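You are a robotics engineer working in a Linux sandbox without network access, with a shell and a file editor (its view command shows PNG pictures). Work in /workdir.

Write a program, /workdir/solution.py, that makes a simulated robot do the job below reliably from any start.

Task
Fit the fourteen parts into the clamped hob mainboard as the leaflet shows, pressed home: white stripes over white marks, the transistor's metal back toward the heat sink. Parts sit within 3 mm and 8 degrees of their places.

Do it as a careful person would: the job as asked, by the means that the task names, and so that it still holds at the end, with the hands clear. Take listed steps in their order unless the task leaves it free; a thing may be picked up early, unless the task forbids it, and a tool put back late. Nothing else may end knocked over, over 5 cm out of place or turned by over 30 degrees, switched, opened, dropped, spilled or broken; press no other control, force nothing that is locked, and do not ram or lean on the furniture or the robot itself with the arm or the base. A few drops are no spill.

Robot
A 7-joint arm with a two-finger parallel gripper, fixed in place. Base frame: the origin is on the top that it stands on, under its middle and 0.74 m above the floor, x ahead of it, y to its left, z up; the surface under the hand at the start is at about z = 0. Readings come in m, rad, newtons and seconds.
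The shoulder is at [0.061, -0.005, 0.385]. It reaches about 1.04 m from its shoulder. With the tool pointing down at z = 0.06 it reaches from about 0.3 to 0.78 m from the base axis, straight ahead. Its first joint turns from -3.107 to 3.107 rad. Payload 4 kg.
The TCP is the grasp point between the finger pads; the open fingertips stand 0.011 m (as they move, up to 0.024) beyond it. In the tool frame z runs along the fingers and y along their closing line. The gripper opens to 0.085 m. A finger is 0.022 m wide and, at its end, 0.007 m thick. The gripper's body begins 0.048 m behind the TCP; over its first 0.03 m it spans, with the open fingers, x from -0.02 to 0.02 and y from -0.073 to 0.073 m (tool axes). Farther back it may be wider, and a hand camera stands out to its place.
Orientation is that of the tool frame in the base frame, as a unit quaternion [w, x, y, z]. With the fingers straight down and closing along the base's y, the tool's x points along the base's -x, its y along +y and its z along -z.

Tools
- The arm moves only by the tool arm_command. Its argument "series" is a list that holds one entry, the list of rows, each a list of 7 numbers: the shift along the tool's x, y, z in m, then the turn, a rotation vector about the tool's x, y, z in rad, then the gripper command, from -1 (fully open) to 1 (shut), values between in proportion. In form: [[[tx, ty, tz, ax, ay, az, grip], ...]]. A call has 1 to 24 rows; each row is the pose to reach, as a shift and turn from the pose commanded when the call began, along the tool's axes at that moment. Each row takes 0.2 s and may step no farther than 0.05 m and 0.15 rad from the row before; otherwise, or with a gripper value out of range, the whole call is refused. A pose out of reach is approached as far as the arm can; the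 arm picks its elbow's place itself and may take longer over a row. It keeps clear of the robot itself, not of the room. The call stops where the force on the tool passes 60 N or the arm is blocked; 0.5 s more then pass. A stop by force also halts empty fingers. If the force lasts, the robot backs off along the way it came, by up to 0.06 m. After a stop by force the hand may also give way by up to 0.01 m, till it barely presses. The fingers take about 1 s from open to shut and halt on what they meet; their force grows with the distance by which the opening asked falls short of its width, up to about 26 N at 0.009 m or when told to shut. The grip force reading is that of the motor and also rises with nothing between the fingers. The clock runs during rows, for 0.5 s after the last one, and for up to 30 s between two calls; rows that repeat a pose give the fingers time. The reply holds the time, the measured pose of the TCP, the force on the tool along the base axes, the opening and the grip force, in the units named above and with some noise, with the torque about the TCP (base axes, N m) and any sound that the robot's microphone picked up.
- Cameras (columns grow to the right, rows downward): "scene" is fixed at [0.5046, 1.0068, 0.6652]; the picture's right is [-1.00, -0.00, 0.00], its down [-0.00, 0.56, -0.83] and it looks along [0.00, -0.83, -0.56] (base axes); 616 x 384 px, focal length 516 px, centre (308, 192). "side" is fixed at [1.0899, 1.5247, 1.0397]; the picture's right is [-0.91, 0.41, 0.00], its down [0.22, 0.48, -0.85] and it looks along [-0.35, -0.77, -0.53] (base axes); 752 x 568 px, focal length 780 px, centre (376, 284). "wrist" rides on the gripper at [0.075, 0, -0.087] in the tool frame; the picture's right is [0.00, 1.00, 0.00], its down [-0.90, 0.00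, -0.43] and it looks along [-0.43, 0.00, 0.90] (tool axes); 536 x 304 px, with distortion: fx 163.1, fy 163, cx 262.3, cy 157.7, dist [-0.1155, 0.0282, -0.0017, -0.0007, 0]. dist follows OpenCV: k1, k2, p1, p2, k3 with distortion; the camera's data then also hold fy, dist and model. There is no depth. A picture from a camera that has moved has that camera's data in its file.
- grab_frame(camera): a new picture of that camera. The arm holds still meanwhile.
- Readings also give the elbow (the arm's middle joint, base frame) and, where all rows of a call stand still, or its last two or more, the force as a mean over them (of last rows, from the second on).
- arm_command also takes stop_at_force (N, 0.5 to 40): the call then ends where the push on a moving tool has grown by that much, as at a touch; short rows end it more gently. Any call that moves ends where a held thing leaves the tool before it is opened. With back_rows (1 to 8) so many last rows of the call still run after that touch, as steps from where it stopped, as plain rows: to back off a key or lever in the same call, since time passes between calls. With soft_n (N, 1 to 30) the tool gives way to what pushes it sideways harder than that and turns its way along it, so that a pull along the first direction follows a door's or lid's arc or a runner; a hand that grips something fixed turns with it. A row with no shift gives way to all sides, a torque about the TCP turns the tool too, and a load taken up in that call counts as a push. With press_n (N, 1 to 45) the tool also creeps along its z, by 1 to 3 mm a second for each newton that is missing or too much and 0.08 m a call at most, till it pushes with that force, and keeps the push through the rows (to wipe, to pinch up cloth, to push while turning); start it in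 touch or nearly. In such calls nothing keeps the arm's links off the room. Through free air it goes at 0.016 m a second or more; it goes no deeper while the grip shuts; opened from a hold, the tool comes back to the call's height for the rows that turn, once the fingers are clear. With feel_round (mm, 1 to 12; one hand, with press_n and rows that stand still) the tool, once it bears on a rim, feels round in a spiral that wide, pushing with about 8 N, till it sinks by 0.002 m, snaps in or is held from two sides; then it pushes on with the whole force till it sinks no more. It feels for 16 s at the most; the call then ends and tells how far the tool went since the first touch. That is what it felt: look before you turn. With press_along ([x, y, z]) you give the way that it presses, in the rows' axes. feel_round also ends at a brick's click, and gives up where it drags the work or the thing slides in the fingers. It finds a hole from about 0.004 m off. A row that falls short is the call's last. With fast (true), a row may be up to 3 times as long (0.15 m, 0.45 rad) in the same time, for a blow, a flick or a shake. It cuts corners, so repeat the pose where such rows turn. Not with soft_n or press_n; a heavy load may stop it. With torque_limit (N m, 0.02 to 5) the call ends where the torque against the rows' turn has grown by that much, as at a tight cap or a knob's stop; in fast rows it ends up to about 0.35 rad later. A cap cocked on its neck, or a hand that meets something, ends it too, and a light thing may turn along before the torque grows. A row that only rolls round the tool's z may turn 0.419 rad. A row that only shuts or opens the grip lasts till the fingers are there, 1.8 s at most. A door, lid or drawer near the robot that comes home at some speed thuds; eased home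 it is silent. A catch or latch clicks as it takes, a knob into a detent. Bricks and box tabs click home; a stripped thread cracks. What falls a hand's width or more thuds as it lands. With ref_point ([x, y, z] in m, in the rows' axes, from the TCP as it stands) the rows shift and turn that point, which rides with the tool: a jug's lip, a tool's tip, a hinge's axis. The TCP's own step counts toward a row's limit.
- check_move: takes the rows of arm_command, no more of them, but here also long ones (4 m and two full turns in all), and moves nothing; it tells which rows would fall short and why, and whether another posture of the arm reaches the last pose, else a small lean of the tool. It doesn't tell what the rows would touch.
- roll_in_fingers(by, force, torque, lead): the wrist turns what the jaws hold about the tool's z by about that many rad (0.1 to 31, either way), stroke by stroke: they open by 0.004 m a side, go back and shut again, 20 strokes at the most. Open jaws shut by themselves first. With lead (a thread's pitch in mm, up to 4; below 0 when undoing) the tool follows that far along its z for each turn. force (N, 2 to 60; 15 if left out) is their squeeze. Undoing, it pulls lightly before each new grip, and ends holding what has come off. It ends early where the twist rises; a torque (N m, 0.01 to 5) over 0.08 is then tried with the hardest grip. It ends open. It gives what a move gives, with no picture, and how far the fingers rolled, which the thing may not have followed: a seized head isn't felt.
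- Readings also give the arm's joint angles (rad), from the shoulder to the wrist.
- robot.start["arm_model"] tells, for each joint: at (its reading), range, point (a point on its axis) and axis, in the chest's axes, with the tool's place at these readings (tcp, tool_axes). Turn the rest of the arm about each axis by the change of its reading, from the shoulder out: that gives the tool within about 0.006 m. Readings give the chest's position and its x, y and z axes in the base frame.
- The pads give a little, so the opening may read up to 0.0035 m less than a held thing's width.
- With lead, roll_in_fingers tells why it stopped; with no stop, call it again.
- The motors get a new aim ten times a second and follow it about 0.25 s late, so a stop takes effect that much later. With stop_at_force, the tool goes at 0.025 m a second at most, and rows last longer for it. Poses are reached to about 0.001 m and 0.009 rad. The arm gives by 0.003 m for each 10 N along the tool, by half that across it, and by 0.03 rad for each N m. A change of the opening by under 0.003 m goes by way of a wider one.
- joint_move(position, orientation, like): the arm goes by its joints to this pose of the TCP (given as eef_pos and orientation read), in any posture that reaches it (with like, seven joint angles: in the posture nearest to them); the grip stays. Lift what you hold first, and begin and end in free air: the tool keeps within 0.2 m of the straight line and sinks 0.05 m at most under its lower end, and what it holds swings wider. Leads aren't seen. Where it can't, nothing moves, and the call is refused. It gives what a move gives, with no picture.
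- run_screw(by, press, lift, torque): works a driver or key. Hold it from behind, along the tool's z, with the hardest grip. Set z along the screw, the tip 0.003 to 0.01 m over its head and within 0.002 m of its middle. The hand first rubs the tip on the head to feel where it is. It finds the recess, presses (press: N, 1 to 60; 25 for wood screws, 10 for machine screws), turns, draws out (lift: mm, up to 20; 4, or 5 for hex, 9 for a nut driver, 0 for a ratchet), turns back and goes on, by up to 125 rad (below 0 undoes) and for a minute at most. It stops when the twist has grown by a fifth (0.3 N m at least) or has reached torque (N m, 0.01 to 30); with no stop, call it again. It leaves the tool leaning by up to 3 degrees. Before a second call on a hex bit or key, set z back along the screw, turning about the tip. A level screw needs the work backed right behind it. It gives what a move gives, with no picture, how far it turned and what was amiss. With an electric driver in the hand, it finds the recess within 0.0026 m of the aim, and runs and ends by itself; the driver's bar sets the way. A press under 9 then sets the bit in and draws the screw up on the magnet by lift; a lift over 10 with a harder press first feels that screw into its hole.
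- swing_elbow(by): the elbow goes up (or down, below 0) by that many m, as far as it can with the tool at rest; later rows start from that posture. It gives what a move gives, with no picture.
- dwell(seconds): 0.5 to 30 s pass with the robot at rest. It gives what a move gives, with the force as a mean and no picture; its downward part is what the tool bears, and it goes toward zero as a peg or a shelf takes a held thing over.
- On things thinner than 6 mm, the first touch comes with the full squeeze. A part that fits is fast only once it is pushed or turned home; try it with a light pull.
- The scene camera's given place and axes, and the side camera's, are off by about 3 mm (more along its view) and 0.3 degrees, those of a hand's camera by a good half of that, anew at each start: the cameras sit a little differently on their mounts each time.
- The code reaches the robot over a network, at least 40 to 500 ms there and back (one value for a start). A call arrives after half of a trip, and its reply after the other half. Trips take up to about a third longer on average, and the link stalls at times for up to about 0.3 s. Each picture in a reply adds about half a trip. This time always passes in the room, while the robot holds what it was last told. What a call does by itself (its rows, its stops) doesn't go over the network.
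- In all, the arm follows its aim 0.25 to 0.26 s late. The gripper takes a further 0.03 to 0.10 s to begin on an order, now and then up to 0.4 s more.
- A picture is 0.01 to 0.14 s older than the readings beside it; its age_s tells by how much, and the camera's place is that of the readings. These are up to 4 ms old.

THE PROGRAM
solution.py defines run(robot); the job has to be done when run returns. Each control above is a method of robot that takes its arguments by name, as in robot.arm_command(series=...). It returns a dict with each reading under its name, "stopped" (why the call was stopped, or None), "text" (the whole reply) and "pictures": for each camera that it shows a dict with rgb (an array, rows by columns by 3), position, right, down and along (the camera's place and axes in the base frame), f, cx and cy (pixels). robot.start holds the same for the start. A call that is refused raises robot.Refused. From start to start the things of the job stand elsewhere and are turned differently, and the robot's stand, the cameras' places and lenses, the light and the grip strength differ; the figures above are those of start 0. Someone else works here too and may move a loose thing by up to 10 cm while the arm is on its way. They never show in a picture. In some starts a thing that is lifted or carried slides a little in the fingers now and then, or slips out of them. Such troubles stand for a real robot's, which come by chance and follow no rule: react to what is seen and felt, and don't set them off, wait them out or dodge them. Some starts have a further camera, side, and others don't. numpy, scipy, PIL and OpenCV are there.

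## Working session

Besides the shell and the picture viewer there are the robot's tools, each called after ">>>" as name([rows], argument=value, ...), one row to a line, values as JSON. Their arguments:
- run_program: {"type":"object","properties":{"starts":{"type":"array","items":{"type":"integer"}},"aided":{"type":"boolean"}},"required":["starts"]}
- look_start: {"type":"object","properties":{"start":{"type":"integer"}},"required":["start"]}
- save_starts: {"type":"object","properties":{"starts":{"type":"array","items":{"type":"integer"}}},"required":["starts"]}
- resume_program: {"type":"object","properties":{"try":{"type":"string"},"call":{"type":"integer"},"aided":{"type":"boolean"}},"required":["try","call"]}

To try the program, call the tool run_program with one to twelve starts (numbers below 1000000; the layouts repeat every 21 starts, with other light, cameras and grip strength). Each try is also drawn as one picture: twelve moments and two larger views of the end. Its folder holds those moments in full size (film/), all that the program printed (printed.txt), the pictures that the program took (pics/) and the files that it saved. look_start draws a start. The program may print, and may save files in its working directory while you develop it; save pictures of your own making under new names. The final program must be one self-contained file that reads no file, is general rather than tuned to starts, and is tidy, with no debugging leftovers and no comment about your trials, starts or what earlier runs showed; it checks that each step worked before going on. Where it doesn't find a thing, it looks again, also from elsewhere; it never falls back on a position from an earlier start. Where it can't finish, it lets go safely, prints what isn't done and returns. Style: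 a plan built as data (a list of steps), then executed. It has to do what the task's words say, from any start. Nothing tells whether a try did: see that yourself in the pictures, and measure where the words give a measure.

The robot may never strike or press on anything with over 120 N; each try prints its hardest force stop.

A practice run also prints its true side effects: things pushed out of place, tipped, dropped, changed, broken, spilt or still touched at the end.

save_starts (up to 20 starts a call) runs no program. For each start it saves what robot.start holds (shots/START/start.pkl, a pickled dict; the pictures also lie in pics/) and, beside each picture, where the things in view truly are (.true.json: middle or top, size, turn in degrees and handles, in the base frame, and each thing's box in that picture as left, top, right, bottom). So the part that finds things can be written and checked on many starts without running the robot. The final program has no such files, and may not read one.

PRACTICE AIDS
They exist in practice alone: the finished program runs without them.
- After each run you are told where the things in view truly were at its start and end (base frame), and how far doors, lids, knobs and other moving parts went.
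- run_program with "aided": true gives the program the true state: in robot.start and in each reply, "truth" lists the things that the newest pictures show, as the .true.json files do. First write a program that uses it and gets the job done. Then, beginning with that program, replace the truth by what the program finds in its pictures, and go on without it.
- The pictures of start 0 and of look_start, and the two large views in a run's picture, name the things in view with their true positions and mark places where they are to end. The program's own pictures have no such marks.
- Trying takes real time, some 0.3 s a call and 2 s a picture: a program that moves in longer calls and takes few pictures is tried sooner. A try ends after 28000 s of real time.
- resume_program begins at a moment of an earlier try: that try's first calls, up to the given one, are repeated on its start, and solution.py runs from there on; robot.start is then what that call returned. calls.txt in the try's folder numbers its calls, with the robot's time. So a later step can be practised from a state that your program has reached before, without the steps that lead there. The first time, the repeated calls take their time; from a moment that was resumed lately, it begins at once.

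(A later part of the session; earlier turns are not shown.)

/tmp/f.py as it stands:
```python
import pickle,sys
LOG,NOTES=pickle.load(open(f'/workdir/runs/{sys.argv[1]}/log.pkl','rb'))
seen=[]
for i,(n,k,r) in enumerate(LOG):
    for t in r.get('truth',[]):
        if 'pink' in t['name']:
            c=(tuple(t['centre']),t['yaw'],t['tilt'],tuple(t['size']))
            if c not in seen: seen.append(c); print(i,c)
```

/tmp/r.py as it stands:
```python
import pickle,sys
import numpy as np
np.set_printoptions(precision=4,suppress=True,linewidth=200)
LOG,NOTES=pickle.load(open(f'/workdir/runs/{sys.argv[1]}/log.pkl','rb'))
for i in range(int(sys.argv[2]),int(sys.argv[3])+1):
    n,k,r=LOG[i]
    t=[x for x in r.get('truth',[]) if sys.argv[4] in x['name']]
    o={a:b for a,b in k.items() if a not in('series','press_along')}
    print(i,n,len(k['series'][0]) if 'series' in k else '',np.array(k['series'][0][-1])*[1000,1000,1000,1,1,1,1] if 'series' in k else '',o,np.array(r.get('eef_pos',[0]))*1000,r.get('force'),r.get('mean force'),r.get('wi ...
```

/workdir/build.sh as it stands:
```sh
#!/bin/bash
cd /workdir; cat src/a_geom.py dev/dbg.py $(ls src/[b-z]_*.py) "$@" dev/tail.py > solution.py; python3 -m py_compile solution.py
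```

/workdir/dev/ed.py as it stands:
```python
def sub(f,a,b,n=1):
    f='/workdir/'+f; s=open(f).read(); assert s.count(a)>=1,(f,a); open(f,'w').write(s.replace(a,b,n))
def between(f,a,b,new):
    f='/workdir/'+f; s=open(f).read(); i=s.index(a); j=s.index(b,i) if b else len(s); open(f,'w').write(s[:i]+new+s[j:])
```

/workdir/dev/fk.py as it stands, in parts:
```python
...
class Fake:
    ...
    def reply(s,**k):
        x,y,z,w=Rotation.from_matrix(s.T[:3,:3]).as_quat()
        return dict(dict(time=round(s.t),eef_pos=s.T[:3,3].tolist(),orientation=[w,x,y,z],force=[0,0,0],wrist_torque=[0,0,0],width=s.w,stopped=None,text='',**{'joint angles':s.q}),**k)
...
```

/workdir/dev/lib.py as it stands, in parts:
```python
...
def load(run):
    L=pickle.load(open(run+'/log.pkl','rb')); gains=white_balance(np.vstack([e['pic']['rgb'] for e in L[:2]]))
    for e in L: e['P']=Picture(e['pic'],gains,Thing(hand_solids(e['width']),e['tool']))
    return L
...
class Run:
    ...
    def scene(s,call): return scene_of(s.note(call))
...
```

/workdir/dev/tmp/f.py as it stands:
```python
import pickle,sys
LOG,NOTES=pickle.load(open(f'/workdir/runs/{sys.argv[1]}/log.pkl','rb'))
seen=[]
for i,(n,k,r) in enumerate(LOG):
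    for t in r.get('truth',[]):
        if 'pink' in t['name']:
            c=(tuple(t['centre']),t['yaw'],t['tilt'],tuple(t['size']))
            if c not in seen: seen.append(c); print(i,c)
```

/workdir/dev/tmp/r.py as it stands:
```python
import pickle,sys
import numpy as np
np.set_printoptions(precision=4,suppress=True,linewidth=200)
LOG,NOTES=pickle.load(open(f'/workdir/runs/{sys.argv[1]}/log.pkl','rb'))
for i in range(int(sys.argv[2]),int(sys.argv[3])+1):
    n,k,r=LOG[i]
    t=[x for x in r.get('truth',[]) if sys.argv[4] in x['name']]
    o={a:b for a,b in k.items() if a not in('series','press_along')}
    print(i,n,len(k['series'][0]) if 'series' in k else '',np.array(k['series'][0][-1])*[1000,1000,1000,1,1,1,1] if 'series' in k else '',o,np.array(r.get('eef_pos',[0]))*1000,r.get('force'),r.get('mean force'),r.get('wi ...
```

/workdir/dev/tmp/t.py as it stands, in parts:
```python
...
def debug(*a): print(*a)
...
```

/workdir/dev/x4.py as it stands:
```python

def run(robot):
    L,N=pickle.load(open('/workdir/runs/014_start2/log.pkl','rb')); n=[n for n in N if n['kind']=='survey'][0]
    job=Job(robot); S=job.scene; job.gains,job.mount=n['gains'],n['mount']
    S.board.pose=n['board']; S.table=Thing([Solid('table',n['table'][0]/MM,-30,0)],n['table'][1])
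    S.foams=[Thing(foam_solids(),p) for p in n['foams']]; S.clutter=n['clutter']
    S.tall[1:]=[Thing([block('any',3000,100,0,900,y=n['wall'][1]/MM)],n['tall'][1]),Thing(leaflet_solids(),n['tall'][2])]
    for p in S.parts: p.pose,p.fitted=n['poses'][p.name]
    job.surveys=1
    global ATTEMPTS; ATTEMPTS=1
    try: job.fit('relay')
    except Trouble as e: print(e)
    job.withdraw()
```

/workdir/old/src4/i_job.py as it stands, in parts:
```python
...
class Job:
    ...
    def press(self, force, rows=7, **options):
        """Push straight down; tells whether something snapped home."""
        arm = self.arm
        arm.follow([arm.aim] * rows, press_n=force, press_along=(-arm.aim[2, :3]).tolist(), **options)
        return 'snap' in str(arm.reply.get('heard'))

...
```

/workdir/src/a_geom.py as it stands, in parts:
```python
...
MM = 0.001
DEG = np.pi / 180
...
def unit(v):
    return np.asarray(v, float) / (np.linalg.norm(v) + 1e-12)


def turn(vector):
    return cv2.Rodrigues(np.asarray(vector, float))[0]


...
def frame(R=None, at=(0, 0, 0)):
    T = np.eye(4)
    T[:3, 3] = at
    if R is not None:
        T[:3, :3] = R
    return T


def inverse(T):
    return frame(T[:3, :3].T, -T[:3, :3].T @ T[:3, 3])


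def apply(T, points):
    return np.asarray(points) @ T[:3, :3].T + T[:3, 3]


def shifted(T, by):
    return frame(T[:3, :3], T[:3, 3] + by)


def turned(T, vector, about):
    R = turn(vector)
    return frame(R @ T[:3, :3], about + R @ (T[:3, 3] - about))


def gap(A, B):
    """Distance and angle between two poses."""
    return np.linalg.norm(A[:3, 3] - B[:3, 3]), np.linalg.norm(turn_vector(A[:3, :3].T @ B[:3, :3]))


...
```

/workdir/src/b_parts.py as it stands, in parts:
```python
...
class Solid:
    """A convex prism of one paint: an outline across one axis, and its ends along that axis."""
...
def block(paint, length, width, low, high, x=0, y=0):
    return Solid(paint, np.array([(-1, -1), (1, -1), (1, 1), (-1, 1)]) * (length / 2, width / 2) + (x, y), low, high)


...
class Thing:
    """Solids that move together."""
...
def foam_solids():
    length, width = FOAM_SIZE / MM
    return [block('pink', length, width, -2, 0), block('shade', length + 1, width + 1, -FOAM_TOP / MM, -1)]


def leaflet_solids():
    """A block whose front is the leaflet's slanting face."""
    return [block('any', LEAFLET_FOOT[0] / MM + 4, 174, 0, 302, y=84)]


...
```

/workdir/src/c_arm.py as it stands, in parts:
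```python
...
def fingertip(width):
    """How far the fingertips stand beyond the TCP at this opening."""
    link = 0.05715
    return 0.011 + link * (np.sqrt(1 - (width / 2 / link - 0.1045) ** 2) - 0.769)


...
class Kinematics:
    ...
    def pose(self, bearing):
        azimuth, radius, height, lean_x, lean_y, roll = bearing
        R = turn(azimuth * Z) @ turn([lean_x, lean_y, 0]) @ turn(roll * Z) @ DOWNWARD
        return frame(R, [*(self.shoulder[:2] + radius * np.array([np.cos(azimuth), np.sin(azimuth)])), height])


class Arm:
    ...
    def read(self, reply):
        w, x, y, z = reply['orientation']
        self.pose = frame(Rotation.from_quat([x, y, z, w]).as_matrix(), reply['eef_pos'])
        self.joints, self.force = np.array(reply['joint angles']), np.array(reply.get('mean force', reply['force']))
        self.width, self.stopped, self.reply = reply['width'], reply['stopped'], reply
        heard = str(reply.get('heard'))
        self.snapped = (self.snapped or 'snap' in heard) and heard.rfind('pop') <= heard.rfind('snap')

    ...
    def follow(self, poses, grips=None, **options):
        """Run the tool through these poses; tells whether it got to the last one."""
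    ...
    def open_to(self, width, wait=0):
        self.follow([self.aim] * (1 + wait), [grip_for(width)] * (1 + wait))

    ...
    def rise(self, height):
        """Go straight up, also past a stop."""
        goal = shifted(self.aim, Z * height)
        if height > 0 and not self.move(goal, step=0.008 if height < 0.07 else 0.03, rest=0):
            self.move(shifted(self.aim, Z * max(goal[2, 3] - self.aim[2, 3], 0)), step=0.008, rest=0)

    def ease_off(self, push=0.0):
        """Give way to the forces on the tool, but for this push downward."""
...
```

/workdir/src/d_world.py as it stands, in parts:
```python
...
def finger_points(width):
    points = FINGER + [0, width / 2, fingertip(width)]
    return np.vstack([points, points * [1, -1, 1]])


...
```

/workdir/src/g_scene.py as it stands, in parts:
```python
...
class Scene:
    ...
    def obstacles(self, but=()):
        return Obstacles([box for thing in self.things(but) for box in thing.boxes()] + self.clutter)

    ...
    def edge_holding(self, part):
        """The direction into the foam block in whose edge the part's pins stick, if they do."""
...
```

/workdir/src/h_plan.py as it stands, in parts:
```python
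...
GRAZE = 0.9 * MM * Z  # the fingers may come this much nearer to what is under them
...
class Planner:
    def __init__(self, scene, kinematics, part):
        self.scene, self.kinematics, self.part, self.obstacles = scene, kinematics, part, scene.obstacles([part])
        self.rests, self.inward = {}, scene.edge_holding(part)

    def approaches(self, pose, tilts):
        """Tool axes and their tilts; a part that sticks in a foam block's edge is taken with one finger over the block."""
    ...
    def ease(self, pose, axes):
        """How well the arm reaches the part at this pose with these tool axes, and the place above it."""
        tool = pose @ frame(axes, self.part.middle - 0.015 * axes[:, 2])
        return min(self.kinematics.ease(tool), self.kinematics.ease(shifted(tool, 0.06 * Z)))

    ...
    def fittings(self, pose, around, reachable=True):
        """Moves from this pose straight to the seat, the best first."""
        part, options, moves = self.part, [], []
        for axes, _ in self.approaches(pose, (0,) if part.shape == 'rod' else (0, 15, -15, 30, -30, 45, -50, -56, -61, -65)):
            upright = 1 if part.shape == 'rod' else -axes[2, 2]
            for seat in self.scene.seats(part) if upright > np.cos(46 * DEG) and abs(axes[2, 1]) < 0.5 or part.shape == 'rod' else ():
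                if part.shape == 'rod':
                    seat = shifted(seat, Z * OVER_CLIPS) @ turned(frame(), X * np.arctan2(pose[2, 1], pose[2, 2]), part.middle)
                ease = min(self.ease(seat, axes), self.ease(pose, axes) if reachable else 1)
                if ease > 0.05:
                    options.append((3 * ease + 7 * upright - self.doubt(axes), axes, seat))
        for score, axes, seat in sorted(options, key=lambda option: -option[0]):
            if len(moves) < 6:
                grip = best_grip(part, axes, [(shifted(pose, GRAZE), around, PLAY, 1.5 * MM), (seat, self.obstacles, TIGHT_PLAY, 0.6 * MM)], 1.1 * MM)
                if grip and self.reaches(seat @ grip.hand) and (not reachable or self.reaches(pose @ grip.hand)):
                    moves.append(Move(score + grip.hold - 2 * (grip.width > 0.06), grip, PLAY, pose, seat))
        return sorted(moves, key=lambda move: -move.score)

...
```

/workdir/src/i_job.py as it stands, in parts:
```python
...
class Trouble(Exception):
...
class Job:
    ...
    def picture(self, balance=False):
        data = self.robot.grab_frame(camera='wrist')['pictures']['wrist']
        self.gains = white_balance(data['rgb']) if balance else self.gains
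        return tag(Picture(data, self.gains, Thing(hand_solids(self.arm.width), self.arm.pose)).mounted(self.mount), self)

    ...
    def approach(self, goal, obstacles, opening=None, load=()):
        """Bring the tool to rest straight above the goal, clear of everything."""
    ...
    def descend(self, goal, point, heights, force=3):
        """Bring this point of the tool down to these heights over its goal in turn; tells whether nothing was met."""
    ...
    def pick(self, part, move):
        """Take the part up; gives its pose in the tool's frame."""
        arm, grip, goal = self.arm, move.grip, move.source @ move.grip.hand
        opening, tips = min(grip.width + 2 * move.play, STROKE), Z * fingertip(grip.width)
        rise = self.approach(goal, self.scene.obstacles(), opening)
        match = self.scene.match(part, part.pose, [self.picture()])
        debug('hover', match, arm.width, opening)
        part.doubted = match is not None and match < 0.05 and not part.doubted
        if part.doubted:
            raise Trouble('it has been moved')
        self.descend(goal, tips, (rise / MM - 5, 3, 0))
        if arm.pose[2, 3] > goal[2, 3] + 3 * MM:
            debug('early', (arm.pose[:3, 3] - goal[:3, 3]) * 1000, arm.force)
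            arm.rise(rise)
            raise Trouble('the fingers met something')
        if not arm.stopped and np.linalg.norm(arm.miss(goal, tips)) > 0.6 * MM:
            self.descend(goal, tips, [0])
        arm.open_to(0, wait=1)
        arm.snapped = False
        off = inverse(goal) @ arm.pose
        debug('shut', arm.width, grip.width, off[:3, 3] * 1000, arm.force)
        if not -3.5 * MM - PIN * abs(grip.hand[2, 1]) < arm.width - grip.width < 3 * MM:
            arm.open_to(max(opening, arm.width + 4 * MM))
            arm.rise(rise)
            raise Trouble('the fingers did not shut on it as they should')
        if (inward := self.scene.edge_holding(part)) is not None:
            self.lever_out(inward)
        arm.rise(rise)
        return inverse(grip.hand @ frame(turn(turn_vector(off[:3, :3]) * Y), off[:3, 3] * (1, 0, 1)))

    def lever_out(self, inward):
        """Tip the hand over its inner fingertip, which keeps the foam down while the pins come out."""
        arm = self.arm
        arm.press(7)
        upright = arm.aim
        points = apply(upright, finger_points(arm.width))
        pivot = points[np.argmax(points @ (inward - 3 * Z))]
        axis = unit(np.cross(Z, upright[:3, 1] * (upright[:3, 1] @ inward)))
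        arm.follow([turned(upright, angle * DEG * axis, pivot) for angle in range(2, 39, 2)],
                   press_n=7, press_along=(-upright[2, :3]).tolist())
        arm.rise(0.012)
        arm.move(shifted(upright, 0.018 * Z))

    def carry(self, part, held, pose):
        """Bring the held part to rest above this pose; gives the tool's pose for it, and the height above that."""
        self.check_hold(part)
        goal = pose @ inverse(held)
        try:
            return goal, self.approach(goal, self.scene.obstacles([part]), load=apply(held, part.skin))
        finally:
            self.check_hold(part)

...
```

View /workdir/v/a.png

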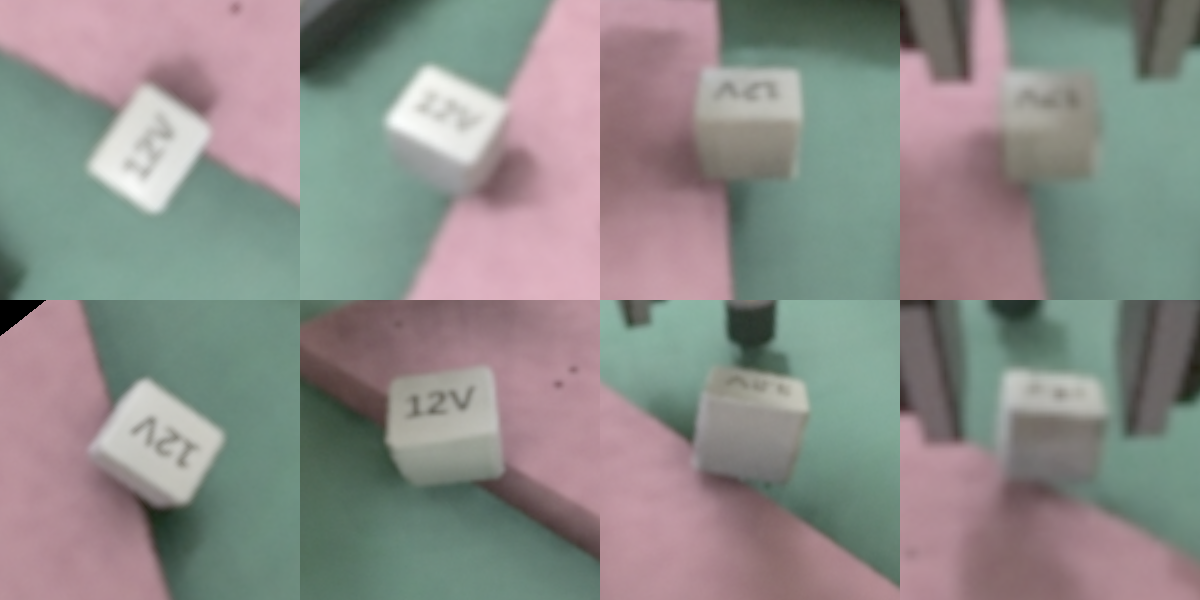

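```bash
cd /workdir && python3 - <<'E'
exec(open('dev/ed.py').read())
sub('src/h_plan.py','''        self.rests, self.inward = {}, scene.edge_holding(part)
''','''        self.rests, self.inward = {}, scene.edge_holding(part)
        self.graze = GRAZE if self.inward is None else -2 * MM * Z
''')
sub('src/h_plan.py','[(shifted(pose, GRAZE), around','[(shifted(pose, self.graze), around')
sub('src/i_job.py','self.lever_out(inward)','self.lever_out(part, inward)')
between('src/i_job.py','    def lever_out(','    def carry(','''    def lever_out(self, part, inward):
        """Tip the hand over its inner fingertip, which keeps the foam down while the pins come out."""
        arm = self.arm
        arm.press(5)
        upright = arm.aim
        points = apply(part.pose, part.solids[0].corners)
        pivot = points[np.argmax(points @ (inward - 3 * Z))]
        axis = unit(np.cross(Z, upright[:3, 1] * (upright[:3, 1] @ inward)))
        for k in range(7):
            start = arm.aim
            arm.follow([turned(start, angle * DEG * axis, pivot) for angle in (2, 4, 6, 8, 8, 8)], press_n=5, press_along=(-start[2, :3]).tolist())
            t = TRUTH['white relay']
            debug('lever', k, round(gap(upright, arm.pose)[1] / DEG), t['tilt'], t['centre'], arm.width, arm.force, (np.array(arm.reply['wrist_torque']) + np.cross(arm.pose[:3, 3] - pivot, arm.force)) @ axis,
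                  (apply(arm.pose, finger_points(arm.width))[:, 2].min() * 1000).round(1))
        arm.rise(0.012)
        arm.rise(0.012)
        arm.open_to(0.03)
        raise Trouble('end')

''')
E
./build.sh dev/x4.py && echo ok
```

```text
ok
```

>>> run_program(starts=[2], aided=true)

```text
start 2: the program ran to its end; ended at 74 s after 28 calls; force stops 0; side effects: none; picture: runs/017_start2/film.png
truly, at the start (base frame, m): heat sink middle [0.495, -0.086, 0.019], turned 102.0 degrees; power transistor middle [0.447, -0.277, 0.022], turned 180.0 degrees; rectifier module middle [-0.133, -0.235, 0.021], turned -164.0 degrees; ring choke middle [0.498, -0.417, 0.008], turned 132.0 degrees; black film capacitor middle [0.016, -0.418, 0.009], turned -46.0 degrees; control card middle [-0.139, -0.288, 0.025], turned -164.0 degrees; grey film capacitor middle [0.251, -0.156, 0.01], turned 10.0 degrees; small transformer middle [0.213, -0.398, 0.014], turned 175.0 degrees; ceramic fuse middle [0.097, -0.377, 0.003], turned 19.0 degrees; yellow film capacitor middle [0.541, -0.26, 0.007], turned 91.0 degrees; white relay middle [-0.041, -0.21, 0.02], turned -170.0 degrees; blue can capacitor middle [0.147, -0.11, 0.007], turned -176.0 degrees; purple can capacitor middle [0.332, -0.427, 0.006], turned -170.0 degrees; buzzer middle [-0.083, -0.384, 0.01], turned 137.0 degrees; pink parts block middle [0.385, -0.277, 0.007], turned 180.0 degrees
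truly, at the end (base frame, m): heat sink middle [0.495, -0.086, 0.019], turned 102.0 degrees; power transistor middle [0.447, -0.277, 0.022], turned 180.0 degrees; rectifier module middle [-0.131, -0.233, 0.021], turned -164.0 degrees; ring choke middle [0.498, -0.417, 0.008], turned 132.0 degrees; black film capacitor middle [0.016, -0.418, 0.009], turned -46.0 degrees; control card middle [-0.136, -0.287, 0.025], turned -164.0 degrees; grey film capacitor middle [0.251, -0.156, 0.01], turned 10.0 degrees; small transformer middle [0.213, -0.398, 0.014], turned 175.0 degrees; ceramic fuse middle [0.097, -0.377, 0.003], turned 19.0 degrees; yellow film capacitor middle [0.541, -0.26, 0.007], turned 91.0 degrees; white relay middle [-0.042, -0.209, 0.023], turned -165.0 degrees; blue can capacitor middle [0.147, -0.11, 0.007], turned -176.0 degrees; purple can capacitor middle [0.332, -0.427, 0.006], turned -170.0 degrees; buzzer middle [-0.083, -0.384, 0.01], turned 137.0 degrees; pink parts block middle [-0.135, -0.235, 0.012], turned -164.0 degrees; sun gear shaft middle [-0.41, -0.232, 0.04], turned 180.0 degrees
relay: end; trying again
the relay is not fitted
cpu 9 wall 72 calls 28
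```

```bash
cd /workdir && grep -v " spot " runs/017_start2/debug.txt | cut -c1-200 | tail -n +5| head -40; python3 /tmp/r.py 017_start2 23 26 relay | cut -c1-260; python3 /tmp/f.py 017_start2
```

```text
#10 inspect relay 3 (0.6, 0.73, 0.021, True, 'at [170.9, -72.3, 22.7] up [0.12, 0.03, 0.99] yaw -170', 'ERR [0.9, 0.9, -0.3] dyaw 179 tilt 6/0')
#10 move relay plug_in 11.0 3.7 0.019 0.004 [[-1.0, -0.0, -0.0], [0.0, 0.3, -1.0]] at [4.0, -42.0, 28.0] up [0.0, 0.0, 1.0] yaw 180
#10 travel 0 11 [-1.72  0.95  0.04  2.18  0.51  0.59  0.06] [-1.86  0.79 -0.    2.33  0.43  0.27  0.02]
#12 hover 0.54042745 0.0269 0.027
#13   descend 17.857960062352632 [ 0.1  1.  17.2] 0.002 True
#14   descend 3 [-0.6 -0.   2.7] 0.002 True
#15   descend 0 [0.1 0.1 0.1] 0.005 True
#16 shut 0.0189 0.019 [ 0.1039 -0.0174 -0.3274] [-0.89  0.08  0.51]
#18 lever 0 8 4 [-0.041, -0.21, 0.02] 0.0196 [-0.02 -0.51  5.71] -0.07491878194349089 15.4
#19 lever 1 16 10 [-0.042, -0.21, 0.021] 0.0197 [ 0.05 -0.77  5.61] -0.05855356681927764 13.3
#20 lever 2 24 15 [-0.043, -0.21, 0.021] 0.0202 [-0.21 -0.08  4.88] -0.23868843380833424 12.8
#21 lever 3 32 18 [-0.044, -0.21, 0.022] 0.0211 [ 1.88 -0.16  5.45] -0.26740384483218876 12.7
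#22 lever 4 40 20 [-0.044, -0.21, 0.022] 0.0216 [0.77 1.8  3.76] -0.17164429488446223 12.6
#23 lever 5 47 22 [-0.045, -0.21, 0.022] 0.0216 [1.71 0.96 5.56] -0.83366713066267 12.5
#24 lever 6 51 28 [-0.048, -0.212, 0.034] 0.0212 [ 6.83  1.13 18.92] -3.441805805859321 23.8
#27 TROUBLE end
23 arm_command 6 [-0.3458  4.3215 -1.3084  0.1349 -0.0001 -0.036   1.    ] {'press_n': 5} [ -67.6 -219.    54.5] [6.5, 0.6, 18.5] [6.83, 1.13, 18.92] 0.0212 None None [([-0.048, -0.212, 0.034], 28, -165.0)]
24 arm_command 2 [-1.7556 -9.3784 -7.2776  0.      0.      0.      1.    ] {} [ -71.1 -219.1   63.2] [0.4, -0.7, 5.6] None 0.0212 None None [([-0.05, -0.212, 0.044], 31, -165.0)]
25 arm_command 2 [-1.7556 -9.3784 -7.2776  0.      0.      0.      1.    ] {} [ -70.8 -218.8   72.7] [-0.7, -0.7, -0.9] None 0.0207 None None [([-0.049, -0.212, 0.054], 34, -166.0)]
26 arm_command 1 [0.     0.     0.     0.     0.     0.     0.2941] {} [ -70.8 -218.7   72.8] [0.0, -0.2, -0.1] [-0.05, 0.34, -0.09] 0.0298 None None [([-0.042, -0.209, 0.023], 25, -165.0)]
0 ((-0.138, -0.236, 0.012), -164.0, 0, (0.19, 0.146, 0.024))
15 ((-0.137, -0.236, 0.012), -164.0, 0, (0.19, 0.146, 0.024))
23 ((-0.14, -0.237, 0.018), -164.0, 4, (0.19, 0.146, 0.024))
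24 ((-0.141, -0.237, 0.023), -164.0, 7, (0.19, 0.146, 0.024))
25 ((-0.139, -0.236, 0.028), -164.0, 10, (0.19, 0.146, 0.024))
26 ((-0.135, -0.235, 0.012), -164.0, 0, (0.19, 0.146, 0.024))
```

```bash
cd /workdir && cat > dev/x4.py <<'E'

import os
def run(robot):
    L,N=pickle.load(open('/workdir/runs/014_start2/log.pkl','rb')); n=[n for n in N if n['kind']=='survey'][0]
    job=Job(robot); S=job.scene; job.gains,job.mount=n['gains'],n['mount']; arm=job.arm
    S.board.pose=n['board']; S.table=Thing([Solid('table',n['table'][0]/MM,-30,0)],n['table'][1])
    S.foams=[Thing(foam_solids(),p) for p in n['foams']]; S.clutter=n['clutter']
    S.tall[1:]=[Thing([block('any',3000,100,0,900,y=n['wall'][1]/MM)],n['tall'][1]),Thing(leaflet_solids(),n['tall'][2])]
    for p in S.parts: p.pose,p.fitted=n['poses'][p.name]
    part=[p for p in S.parts if p.name=='relay'][0]
    part.pose=frame(turn(-170*DEG*Z),(-0.0406,-0.2096,0.0148))
    inward=part.pose[:3,0]; axis=np.cross(Z,inward)
    def say(k):
        t=TRUTH['white relay']; f=[x for x in arm.reply.get('truth',[]) if 'pink' in x['name'] and x['centre'][0]<0.1]
        debug('lever',k,'tool',round(np.arcsin(-arm.pose[:3,2]@inward)/DEG),t['tilt'],t['centre'],t['yaw'],arm.width,arm.force,round(np.array(arm.reply['wrist_torque'])@axis,2),[(x['centre'],x['tilt']) for x in f])
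    mode=int(os.getcwd().split('start')[-1].split('/')[0]) if 'start' in os.getcwd() else int(abs(robot.start['pictures']['wrist']['f']-pickle.load(open('/workdir/shots/2/start.pkl','rb'))['pictures']['wrist']['f'])>1e-6)*21+2
    debug('mode',mode)
    P=Planner(S,arm.kinematics,part)
    if mode==2:
        P.graze=-4*MM*Z
        def lever(part,inward):
            arm.press(5); points=apply(part.pose,part.solids[0].corners); pivot=points[np.argmax(points@(inward-3*Z))]
            for k in range(5):
                start=arm.aim
                arm.follow([turned(start,a*DEG*axis,pivot) for a in (2,4,6,8,8,8)],press_n=5,press_along=(-start[2,:3]).tolist()); say(k)
            for k in range(5):
                arm.read(job.robot.dwell(seconds=6)); say('dwell')
            raise Trouble('end')
        job.lever_out=lever
        try: job.pick(part,P.fittings(part.pose,P.obstacles)[0])
        except Trouble as e: print(e)
        return
    m=P.fittings(part.pose,P.obstacles)[0]; R0=(m.source@m.grip.hand)[:3,:3]
    w=0.024; D=w+0.0067; lean=np.arcsin(0.0165/D); R=turn(lean*axis)@R0
    pts=finger_points(w); side=np.sign(R[:,1]@inward)
    outer=pts[pts[:,1]*side<0]; tip=outer[np.argmin(outer@R[2])]
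    inner=pts[pts[:,1]*side>0]; heel=inner[np.argmin(inner@R[2])]
    goal=frame(R,apply(part.pose,(-0.007,0,0.016))-R@tip)
    rise=job.approach(goal,S.obstacles(),w)
    job.descend(goal,tip,(rise/MM,4,2)); say('above')
    arm.press(10); say('touch'); arm.press(30); say('press')
    for k in range(8):
        start=arm.aim; pivot=apply(arm.pose,heel)
        arm.follow([turned(start,-a*DEG*axis,pivot) for a in (1,2,3,4,5,5,5,5,5,5)],press_n=35,press_along=(-start[2,:3]).tolist()); say(k)
        debug('    tip',(apply(inverse(part.pose),apply(arm.pose,[tip,heel]))*1000).round(1).tolist())
    arm.rise(0.03); say('end'); job.picture()
E
./build.sh dev/x4.py && echo ok
```

```text
ok
```

>>> run_program(starts=[2,23], aided=true)

```text
start 2: the program ran to its end; ended at 67 s after 19 calls; force stops 0; side effects: pb relay is still touched; picture: runs/018_start2/film.png
truly, at the start (base frame, m): heat sink middle [0.495, -0.086, 0.019], turned 102.0 degrees; power transistor middle [0.447, -0.277, 0.022], turned 180.0 degrees; rectifier module middle [-0.133, -0.235, 0.021], turned -164.0 degrees; ring choke middle [0.498, -0.417, 0.008], turned 132.0 degrees; black film capacitor middle [0.016, -0.418, 0.009], turned -46.0 degrees; control card middle [-0.139, -0.288, 0.025], turned -164.0 degrees; grey film capacitor middle [0.251, -0.156, 0.01], turned 10.0 degrees; small transformer middle [0.213, -0.398, 0.014], turned 175.0 degrees; ceramic fuse middle [0.097, -0.377, 0.003], turned 19.0 degrees; yellow film capacitor middle [0.541, -0.26, 0.007], turned 91.0 degrees; white relay middle [-0.041, -0.21, 0.02], turned -170.0 degrees; blue can capacitor middle [0.147, -0.11, 0.007], turned -176.0 degrees; purple can capacitor middle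 [0.332, -0.427, 0.006], turned -170.0 degrees; buzzer middle [-0.083, -0.384, 0.01], turned 137.0 degrees; pink parts block middle [0.385, -0.277, 0.007], turned 180.0 degrees
truly, at the end (base frame, m): heat sink middle [0.495, -0.086, 0.019], turned 102.0 degrees; power transistor middle [0.447, -0.277, 0.022], turned 180.0 degrees; rectifier module middle [-0.133, -0.234, 0.021], turned -164.0 degrees; ring choke middle [0.498, -0.417, 0.008], turned 132.0 degrees; black film capacitor middle [0.016, -0.418, 0.009], turned -46.0 degrees; control card middle [-0.138, -0.288, 0.025], turned -164.0 degrees; grey film capacitor middle [0.251, -0.156, 0.01], turned 10.0 degrees; small transformer middle [0.213, -0.398, 0.014], turned 175.0 degrees; ceramic fuse middle [0.097, -0.377, 0.003], turned 19.0 degrees; yellow film capacitor middle [0.541, -0.26, 0.007], turned 91.0 degrees; white relay middle [-0.045, -0.21, 0.022], turned -166.0 degrees; blue can capacitor middle [0.147, -0.11, 0.007], turned -176.0 degrees; purple can capacitor middle [0.332, -0.427, 0.006], turned -170.0 degrees; buzzer middle [-0.083, -0.384, 0.01], turned 137.0 degrees; pink parts block middle [-0.138, -0.236, 0.012], turned -164.0 degrees; sun gear shaft middle [-0.41, -0.232, 0.04], turned 180.0 degrees
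end
cpu 3 wall 52 calls 19

start 23: the program ran to its end; ended at 41 s after 18 calls; force stops 0; side effects: none; picture: runs/018_start23/film.png
truly, at the start (base frame, m): heat sink middle [0.495, -0.086, 0.019], turned 102.0 degrees; power transistor middle [0.447, -0.277, 0.022], turned 180.0 degrees; rectifier module middle [-0.133, -0.235, 0.021], turned -164.0 degrees; ring choke middle [0.499, -0.417, 0.008], turned 132.0 degrees; black film capacitor middle [0.016, -0.418, 0.009], turned -46.0 degrees; control card middle [-0.138, -0.288, 0.025], turned -164.0 degrees; grey film capacitor middle [0.251, -0.156, 0.01], turned 10.0 degrees; small transformer middle [0.214, -0.398, 0.014], turned 175.0 degrees; ceramic fuse middle [0.097, -0.376, 0.003], turned 19.0 degrees; yellow film capacitor middle [0.542, -0.26, 0.007], turned 91.0 degrees; white relay middle [-0.041, -0.21, 0.02], turned -170.0 degrees; blue can capacitor middle [0.147, -0.11, 0.007], turned -176.0 degrees; purple can capacitor middle [0.332, -0.427, 0.006], turned -170.0 degrees; buzzer middle [-0.083, -0.384, 0.01], turned 137.0 degrees; leaflet middle [0.097, -0.548, 0.133], turned -180.0 degrees; pink parts block middle [0.385, -0.277, 0.007], turned -180.0 degrees
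truly, at the end (base frame, m): heat sink middle [0.495, -0.086, 0.019], turned 102.0 degrees; power transistor middle [0.447, -0.277, 0.022], turned 180.0 degrees; rectifier module middle [-0.136, -0.232, 0.021], turned -166.0 degrees; ring choke middle [0.499, -0.417, 0.008], turned 132.0 degrees; black film capacitor middle [0.016, -0.418, 0.009], turned -46.0 degrees; control card middle [-0.144, -0.285, 0.025], turned -166.0 degrees; grey film capacitor middle [0.251, -0.156, 0.01], turned 10.0 degrees; small transformer middle [0.214, -0.398, 0.014], turned 175.0 degrees; ceramic fuse middle [0.097, -0.376, 0.003], turned 19.0 degrees; yellow film capacitor middle [0.542, -0.26, 0.007], turned 91.0 degrees; white relay middle [-0.04, -0.21, 0.014], turned -169.0 degrees; blue can capacitor middle [0.147, -0.11, 0.007], turned -176.0 degrees; purple can capacitor middle [0.332, -0.427, 0.006], turned -170.0 degrees; buzzer middle [-0.083, -0.384, 0.01], turned 137.0 degrees; pink parts block middle [-0.141, -0.233, 0.012], turned -166.0 degrees; leaflet middle [0.097, -0.548, 0.133], turned -180.0 degrees
cpu 3 wall 37 calls 18
```

```bash
cd /workdir && for s in 2 23; do grep -v " spot \|travel\|descend" runs/018_start$s/debug.txt | cut -c1-200 | head -40; done
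```

```text
#0 mode 2
#3 hover 0.54075104 0.0273 0.027
#8 shut 0.0189 0.019 [0.7827 0.2193 0.4981] [-0.27 -0.31 -0.18]
#10 lever 0 tool 7 4 [-0.041, -0.21, 0.02] -169.0 0.0196 [-1.15  0.    5.63] -0.1 [([-0.137, -0.236, 0.012], 0)]
#11 lever 1 tool 15 8 [-0.042, -0.21, 0.021] -169.0 0.0201 [ 0.59 -1.29  5.39] -0.03 [([-0.138, -0.236, 0.012], 0)]
#12 lever 2 tool 23 14 [-0.044, -0.21, 0.021] -168.0 0.0202 [-0.22 -0.01  5.35] -0.1 [([-0.138, -0.236, 0.012], 0)]
#13 lever 3 tool 31 17 [-0.044, -0.21, 0.021] -168.0 0.0212 [ 1.96 -0.37  5.37] -0.19 [([-0.138, -0.236, 0.012], 0)]
#14 lever 4 tool 38 19 [-0.044, -0.21, 0.022] -168.0 0.0212 [1.17 0.32 4.52] -0.12 [([-0.138, -0.236, 0.012], 0)]
#15 lever dwell tool 38 20 [-0.045, -0.21, 0.022] -166.0 0.0212 [ 0.52 -0.32  4.12] 0.04 [([-0.138, -0.236, 0.012], 0)]
#16 lever dwell tool 38 21 [-0.045, -0.21, 0.022] -166.0 0.0212 [ 0.37 -0.21  4.34] 0.06 [([-0.138, -0.236, 0.012], 0)]
#17 lever dwell tool 38 21 [-0.045, -0.21, 0.022] -166.0 0.0212 [ 0.02 -0.1   4.44] 0.02 [([-0.138, -0.236, 0.012], 0)]
#18 lever dwell tool 38 21 [-0.045, -0.21, 0.022] -166.0 0.0212 [ 0.07 -0.02  4.47] 0.06 [([-0.138, -0.236, 0.012], 0)]
#19 lever dwell tool 38 21 [-0.045, -0.21, 0.022] -166.0 0.0212 [-0.55  0.11  5.89] 0.02 [([-0.138, -0.236, 0.012], 0)]
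#0 mode 23
#5 lever above tool 31 0 [-0.041, -0.21, 0.02] -170.0 0.0246 [-0.1 -0.3  0. ] -0.02 [([-0.138, -0.236, 0.012], 0)]
#6 lever touch tool 31 1 [-0.041, -0.21, 0.02] -170.0 0.0252 [-0.48  0.46  8.44] 0.05 [([-0.138, -0.236, 0.012], 0)]
#7 lever press tool 32 3 [-0.041, -0.21, 0.019] -170.0 0.028 [-1.08  0.32 26.52] 0.46 [([-0.138, -0.236, 0.012], 0)]
#8 lever 0 tool 27 19 [-0.038, -0.209, 0.017] -171.0 0.0289 [ 4.68  0.99 33.87] 0.39 [([-0.136, -0.235, 0.027], 9)]
#8     tip [[-11.3, -0.8, 9.0], [15.7, -0.7, -5.7]]
#9 lever 1 tool 22 28 [-0.037, -0.209, 0.016] -171.0 0.0299 [ 3.96  1.33 34.75] 0.36 [([-0.135, -0.235, 0.033], 13)]
#9     tip [[-12.0, -1.3, 5.9], [16.2, -1.1, -6.2]]
#10 lever 2 tool 17 37 [-0.037, -0.209, 0.014] -171.0 0.0299 [ 5.46  1.56 34.53] 0.23 [([-0.133, -0.234, 0.039], 17)]
#10     tip [[-12.7, -1.4, 3.3], [16.5, -1.2, -6.2]]
#11 lever 3 tool 12 46 [-0.037, -0.209, 0.012] -171.0 0.0299 [ 3.92  2.49 34.69] 0.04 [([-0.131, -0.234, 0.046], 21)]
#11     tip [[-13.0, -1.5, 0.7], [16.9, -1.2, -6.1]]
#12 lever 4 tool 8 50 [-0.036, -0.208, 0.012] -173.0 0.0296 [ 4.34  2.41 34.92] 0.35 [([-0.13, -0.234, 0.047], 22)]
#12     tip [[-13.8, -1.8, 0.1], [16.5, -1.5, -4.3]]
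#13 lever 5 tool 3 54 [-0.035, -0.208, 0.011] -176.0 0.0292 [ 5.91  3.1  35.15] 0.3 [([-0.127, -0.234, 0.05], 24)]
#13     tip [[-15.0, -2.3, -1.3], [15.7, -2.2, -3.0]]
#14 lever 6 tool -2 58 [-0.034, -0.208, 0.011] -174.0 0.0287 [ 8.87  2.18 34.75] 0.35 [([-0.126, -0.234, 0.051], 24)]
#14     tip [[-16.4, -1.8, -2.3], [14.3, -1.6, -1.3]]
#15 lever 7 tool -7 62 [-0.034, -0.209, 0.011] -168.0 0.0287 [12.03  1.07 33.98] 0.38 [([-0.125, -0.231, 0.053], 25)]
#15     tip [[-17.0, -0.7, -3.7], [13.5, -0.5, -0.0]]
#16 STOP stopped in row 4: the held thing left the tool; the commanded pose is now the measured one [-0.7, -0.2, -0.2]
#17 lever end tool -6 39 [-0.04, -0.21, 0.014] -169.0 0.0245 [ 0.3  0.1 -0.4] 0.0 [([-0.141, -0.233, 0.012], 0)]
```

```bash
cd /workdir && python3 - <<'E'
s=open('dev/x4.py').read()
s=s[:s.index("    mode=int(")]+'''
    pivot=apply(part.pose,(0.0095,0,0))
    mode=int(abs(robot.start['pictures']['wrist']['f']-pickle.load(open('/workdir/shots/2/start.pkl','rb'))['pictures']['wrist']['f'])>1e-6)
    options=[]
    for y in (axis,-axis):
        R=turn(13*DEG*axis)@np.stack([np.cross(Z,y),y,-Z],1)
        options.append((arm.kinematics.ease(frame(R,pivot+0.024*Z))+0.5*(R[:,0]@inward<0),R))
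    debug([o[0] for o in options]); R=max(options,key=lambda o:o[0])[1]
    corner=np.array([np.sign(R[:,0]@inward)*0.011,0,fingertip(0.016)])
    for n in range(3):
        goal=frame(R,pivot+(1+2*mode)*MM*Z+inward*(0.001+0.004*n)-R@corner)
        rise=job.approach(goal,S.obstacles(),0.025)
        job.descend(goal,corner,(rise/MM,4,0)); arm.open_to(0,1); say('shut')
        arm.press(5)
        for k in range(4):
            start=arm.aim
            arm.follow([turned(start,a*DEG*axis,pivot) for a in (2,4,6,8,8,8)],press_n=5+10*mode,press_along=(-start[2,:3]).tolist()); say(k)
        arm.ease_off(); arm.open_to(0.025); arm.rise(0.03); say('end')
    job.picture()
'''
open('dev/x4.py','w').write(s)
E
./build.sh dev/x4.py && echo ok
```

```text
ok
```

>>> run_program(starts=[2,23], aided=true)

```text
start 2: the program ran to its end; ended at 94 s after 44 calls; force stops 0; side effects: none; picture: runs/019_start2/film.png
truly, at the start (base frame, m): heat sink middle [0.495, -0.086, 0.019], turned 102.0 degrees; power transistor middle [0.447, -0.277, 0.022], turned 180.0 degrees; rectifier module middle [-0.133, -0.235, 0.021], turned -164.0 degrees; ring choke middle [0.498, -0.417, 0.008], turned 132.0 degrees; black film capacitor middle [0.016, -0.418, 0.009], turned -46.0 degrees; control card middle [-0.139, -0.288, 0.025], turned -164.0 degrees; grey film capacitor middle [0.251, -0.156, 0.01], turned 10.0 degrees; small transformer middle [0.213, -0.398, 0.014], turned 175.0 degrees; ceramic fuse middle [0.097, -0.377, 0.003], turned 19.0 degrees; yellow film capacitor middle [0.541, -0.26, 0.007], turned 91.0 degrees; white relay middle [-0.041, -0.21, 0.02], turned -170.0 degrees; blue can capacitor middle [0.147, -0.11, 0.007], turned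 -176.0 degrees; purple can capacitor middle [0.332, -0.427, 0.006], turned -170.0 degrees; buzzer middle [-0.083, -0.384, 0.01], turned 137.0 degrees; pink parts block middle [0.385, -0.277, 0.007], turned 180.0 degrees
truly, at the end (base frame, m): heat sink middle [0.495, -0.086, 0.019], turned 102.0 degrees; power transistor middle [0.447, -0.277, 0.022], turned 180.0 degrees; rectifier module middle [-0.137, -0.234, 0.021], turned -164.0 degrees; ring choke middle [0.498, -0.417, 0.008], turned 132.0 degrees; black film capacitor middle [0.016, -0.418, 0.009], turned -46.0 degrees; control card middle [-0.143, -0.288, 0.025], turned -164.0 degrees; grey film capacitor middle [0.251, -0.156, 0.01], turned 10.0 degrees; small transformer middle [0.213, -0.398, 0.014], turned 175.0 degrees; ceramic fuse middle [0.097, -0.377, 0.003], turned 19.0 degrees; yellow film capacitor middle [0.541, -0.26, 0.007], turned 91.0 degrees; white relay middle [-0.05, -0.212, 0.023], turned -170.0 degrees; blue can capacitor middle [0.147, -0.11, 0.007], turned -176.0 degrees; purple can capacitor middle [0.332, -0.427, 0.006], turned -170.0 degrees; buzzer middle [-0.083, -0.384, 0.01], turned 137.0 degrees; pink parts block middle [-0.142, -0.236, 0.012], turned -164.0 degrees; sun gear shaft middle [-0.41, -0.232, 0.04], turned 180.0 degrees
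cpu 3 wall 90 calls 44

start 23: the program ran to its end; ended at 75 s after 42 calls; force stops 0; side effects: none; picture: runs/019_start23/film.png
truly, at the start (base frame, m): heat sink middle [0.495, -0.086, 0.019], turned 102.0 degrees; power transistor middle [0.447, -0.277, 0.022], turned 180.0 degrees; rectifier module middle [-0.133, -0.235, 0.021], turned -164.0 degrees; ring choke middle [0.499, -0.417, 0.008], turned 132.0 degrees; black film capacitor middle [0.016, -0.418, 0.009], turned -46.0 degrees; control card middle [-0.138, -0.288, 0.025], turned -164.0 degrees; grey film capacitor middle [0.251, -0.156, 0.01], turned 10.0 degrees; small transformer middle [0.214, -0.398, 0.014], turned 175.0 degrees; ceramic fuse middle [0.097, -0.376, 0.003], turned 19.0 degrees; yellow film capacitor middle [0.542, -0.26, 0.007], turned 91.0 degrees; white relay middle [-0.041, -0.21, 0.02], turned -170.0 degrees; blue can capacitor middle [0.147, -0.11, 0.007], turned -176.0 degrees; purple can capacitor middle [0.332, -0.427, 0.006], turned -170.0 degrees; buzzer middle [-0.083, -0.384, 0.01], turned 137.0 degrees; leaflet middle [0.097, -0.548, 0.133], turned -180.0 degrees; pink parts block middle [0.385, -0.277, 0.007], turned -180.0 degrees
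truly, at the end (base frame, m): heat sink middle [0.495, -0.086, 0.019], turned 102.0 degrees; power transistor middle [0.447, -0.277, 0.022], turned 180.0 degrees; rectifier module middle [-0.134, -0.235, 0.021], turned -164.0 degrees; ring choke middle [0.499, -0.417, 0.008], turned 132.0 degrees; black film capacitor middle [0.016, -0.418, 0.009], turned -46.0 degrees; control card middle [-0.14, -0.289, 0.025], turned -164.0 degrees; grey film capacitor middle [0.251, -0.156, 0.01], turned 10.0 degrees; small transformer middle [0.214, -0.398, 0.014], turned 175.0 degrees; ceramic fuse middle [0.097, -0.376, 0.003], turned 19.0 degrees; yellow film capacitor middle [0.542, -0.26, 0.007], turned 91.0 degrees; white relay middle [-0.049, -0.213, 0.024], turned -170.0 degrees; blue can capacitor middle [0.147, -0.11, 0.007], turned -176.0 degrees; purple can capacitor middle [0.332, -0.427, 0.006], turned -170.0 degrees; buzzer middle [-0.083, -0.384, 0.01], turned 137.0 degrees; pink parts block middle [-0.139, -0.237, 0.012], turned -164.0 degrees; sun gear shaft middle [-0.41, -0.232, 0.04], turned 180.0 degrees
cpu 3 wall 78 calls 42
```

```bash
cd /workdir && for s in 2 23; do grep -v " spot \|travel\|descend" runs/019_start$s/debug.txt | cut -c1-200 | head -40; done
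```

```text
#0 [0.6096313407323277, 0.10963134073232772]
#7 lever shut tool 13 0 [-0.042, -0.209, 0.02] -170.0 0.0155 [ 0.19 -0.47 -0.13] 0.03 [([-0.138, -0.236, 0.012], 0)]
#9 lever 0 tool 21 3 [-0.042, -0.209, 0.02] -170.0 0.0155 [-0.05 -0.15  5.27] 0.02 [([-0.138, -0.236, 0.012], 0)]
#10 lever 1 tool 29 7 [-0.043, -0.209, 0.021] -170.0 0.0155 [0.36 0.14 4.5 ] -0.04 [([-0.139, -0.236, 0.012], 0)]
#11 lever 2 tool 37 11 [-0.044, -0.209, 0.021] -170.0 0.0155 [-0.01  0.29  4.61] -0.08 [([-0.139, -0.236, 0.012], 0)]
#12 lever 3 tool 45 16 [-0.045, -0.21, 0.021] -170.0 0.0155 [ 0.39 -0.03  3.42] -0.05 [([-0.139, -0.236, 0.012], 0)]
#15 lever end tool 45 16 [-0.045, -0.21, 0.021] -170.0 0.0243 [-0.3  0.6  0.3] -0.02 [([-0.139, -0.236, 0.012], 0)]
#21 lever shut tool 13 16 [-0.045, -0.211, 0.021] -170.0 0.0155 [ 0.23 -0.08  0.1 ] -0.0 [([-0.139, -0.236, 0.012], 0)]
#23 lever 0 tool 21 18 [-0.046, -0.211, 0.022] -170.0 0.0155 [0.19 1.22 4.67] -0.04 [([-0.139, -0.236, 0.012], 0)]
#24 lever 1 tool 29 20 [-0.046, -0.211, 0.022] -170.0 0.0155 [0.84 0.79 4.86] -0.12 [([-0.14, -0.237, 0.012], 0)]
#25 lever 2 tool 37 22 [-0.047, -0.212, 0.022] -170.0 0.0155 [-0.04  0.13  4.74] -0.13 [([-0.14, -0.237, 0.012], 0)]
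#26 lever 3 tool 45 24 [-0.047, -0.212, 0.022] -170.0 0.0155 [ 0.04 -1.13  4.05] -0.06 [([-0.14, -0.237, 0.012], 0)]
#29 lever end tool 45 24 [-0.047, -0.211, 0.022] -170.0 0.0244 [-1.   0.  -0.2] 0.04 [([-0.14, -0.236, 0.012], 0)]
#35 lever shut tool 13 24 [-0.047, -0.211, 0.022] -170.0 0.0154 [ 0.66 -0.58  0.5 ] -0.02 [([-0.14, -0.236, 0.012], 0)]
#37 lever 0 tool 21 26 [-0.048, -0.211, 0.023] -170.0 0.0154 [2.05 0.68 5.64] -0.03 [([-0.141, -0.236, 0.012], 0)]
#38 lever 1 tool 29 28 [-0.049, -0.211, 0.023] -170.0 0.0154 [ 1.1  -1.63  5.21] -0.05 [([-0.142, -0.236, 0.012], 0)]
#39 lever 2 tool 37 29 [-0.05, -0.212, 0.023] -170.0 0.0154 [1.02 0.04 4.55] -0.11 [([-0.142, -0.236, 0.012], 0)]
#40 lever 3 tool 45 31 [-0.05, -0.212, 0.023] -170.0 0.0154 [1.08 0.64 4.86] -0.03 [([-0.142, -0.236, 0.012], 0)]
#43 lever end tool 45 31 [-0.05, -0.212, 0.023] -170.0 0.0254 [0.1 0.8 0.1] -0.02 [([-0.142, -0.236, 0.012], 0)]
#0 [0.6090765382108998, 0.10907653821089976]
#6 lever shut tool 13 0 [-0.042, -0.21, 0.02] -170.0 0.0155 [-0.05  0.03  0.22] 0.0 [([-0.138, -0.236, 0.012], 0)]
#8 lever 0 tool 21 5 [-0.043, -0.21, 0.02] -170.0 0.0155 [-0.37  0.24  6.12] 0.01 [([-0.138, -0.236, 0.012], 0)]
#9 lever 1 tool 29 11 [-0.043, -0.21, 0.021] -170.0 0.0155 [0.17 0.99 4.53] -0.02 [([-0.138, -0.236, 0.012], 0)]
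#10 lever 2 tool 37 17 [-0.044, -0.21, 0.021] -170.0 0.0155 [ 0.1  -0.07  3.26] -0.14 [([-0.138, -0.236, 0.012], 0)]
#11 lever 3 tool 45 20 [-0.045, -0.21, 0.022] -170.0 0.0155 [0.18 0.75 5.23] -0.16 [([-0.138, -0.236, 0.012], 0)]
#14 lever end tool 45 20 [-0.045, -0.21, 0.022] -170.0 0.025 [0.1 0.9 0. ] -0.01 [([-0.138, -0.236, 0.012], 0)]
#19 lever shut tool 13 19 [-0.045, -0.21, 0.022] -170.0 0.0154 [ 0.08 -0.42  0.09] -0.05 [([-0.138, -0.236, 0.012], 0)]
#21 lever 0 tool 21 24 [-0.045, -0.21, 0.022] -170.0 0.0154 [ 0.92 -1.09  5.44] -0.13 [([-0.138, -0.236, 0.012], 0)]
#22 lever 1 tool 29 25 [-0.046, -0.21, 0.022] -170.0 0.0154 [ 1.44 -0.88  5.21] -0.14 [([-0.139, -0.236, 0.012], 0)]
#23 lever 2 tool 37 28 [-0.047, -0.211, 0.023] -170.0 0.0154 [-0.23  0.12  4.99] -0.21 [([-0.139, -0.236, 0.012], 0)]
#24 lever 3 tool 45 30 [-0.047, -0.211, 0.023] -170.0 0.0154 [0.32 0.1  3.79] -0.16 [([-0.139, -0.236, 0.012], 0)]
#27 lever end tool 45 30 [-0.047, -0.211, 0.023] -170.0 0.0252 [-0.7 -0.2  0.2] -0.01 [([-0.139, -0.236, 0.012], 0)]
#33 lever shut tool 13 30 [-0.047, -0.212, 0.023] -170.0 0.0156 [ 0.19 -0.18  0.1 ] -0.0 [([-0.139, -0.236, 0.012], 0)]
#35 lever 0 tool 21 34 [-0.047, -0.212, 0.023] -170.0 0.0156 [ 1.26 -0.2   5.75] -0.11 [([-0.139, -0.236, 0.012], 0)]
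#36 lever 1 tool 29 36 [-0.048, -0.212, 0.023] -170.0 0.0156 [ 2.02 -0.24  4.38] -0.28 [([-0.139, -0.237, 0.012], 0)]
#37 lever 2 tool 37 38 [-0.049, -0.212, 0.024] -170.0 0.0156 [ 1.51 -0.69  4.92] -0.16 [([-0.139, -0.237, 0.012], 0)]
#38 lever 3 tool 45 41 [-0.049, -0.212, 0.024] -170.0 0.0156 [ 1.39 -1.24  4.34] -0.16 [([-0.139, -0.237, 0.012], 0)]
#41 lever end tool 45 40 [-0.049, -0.213, 0.024] -170.0 0.0251 [-0.4 -1.  -0.3] -0.0 [([-0.139, -0.237, 0.012], 0)]
```

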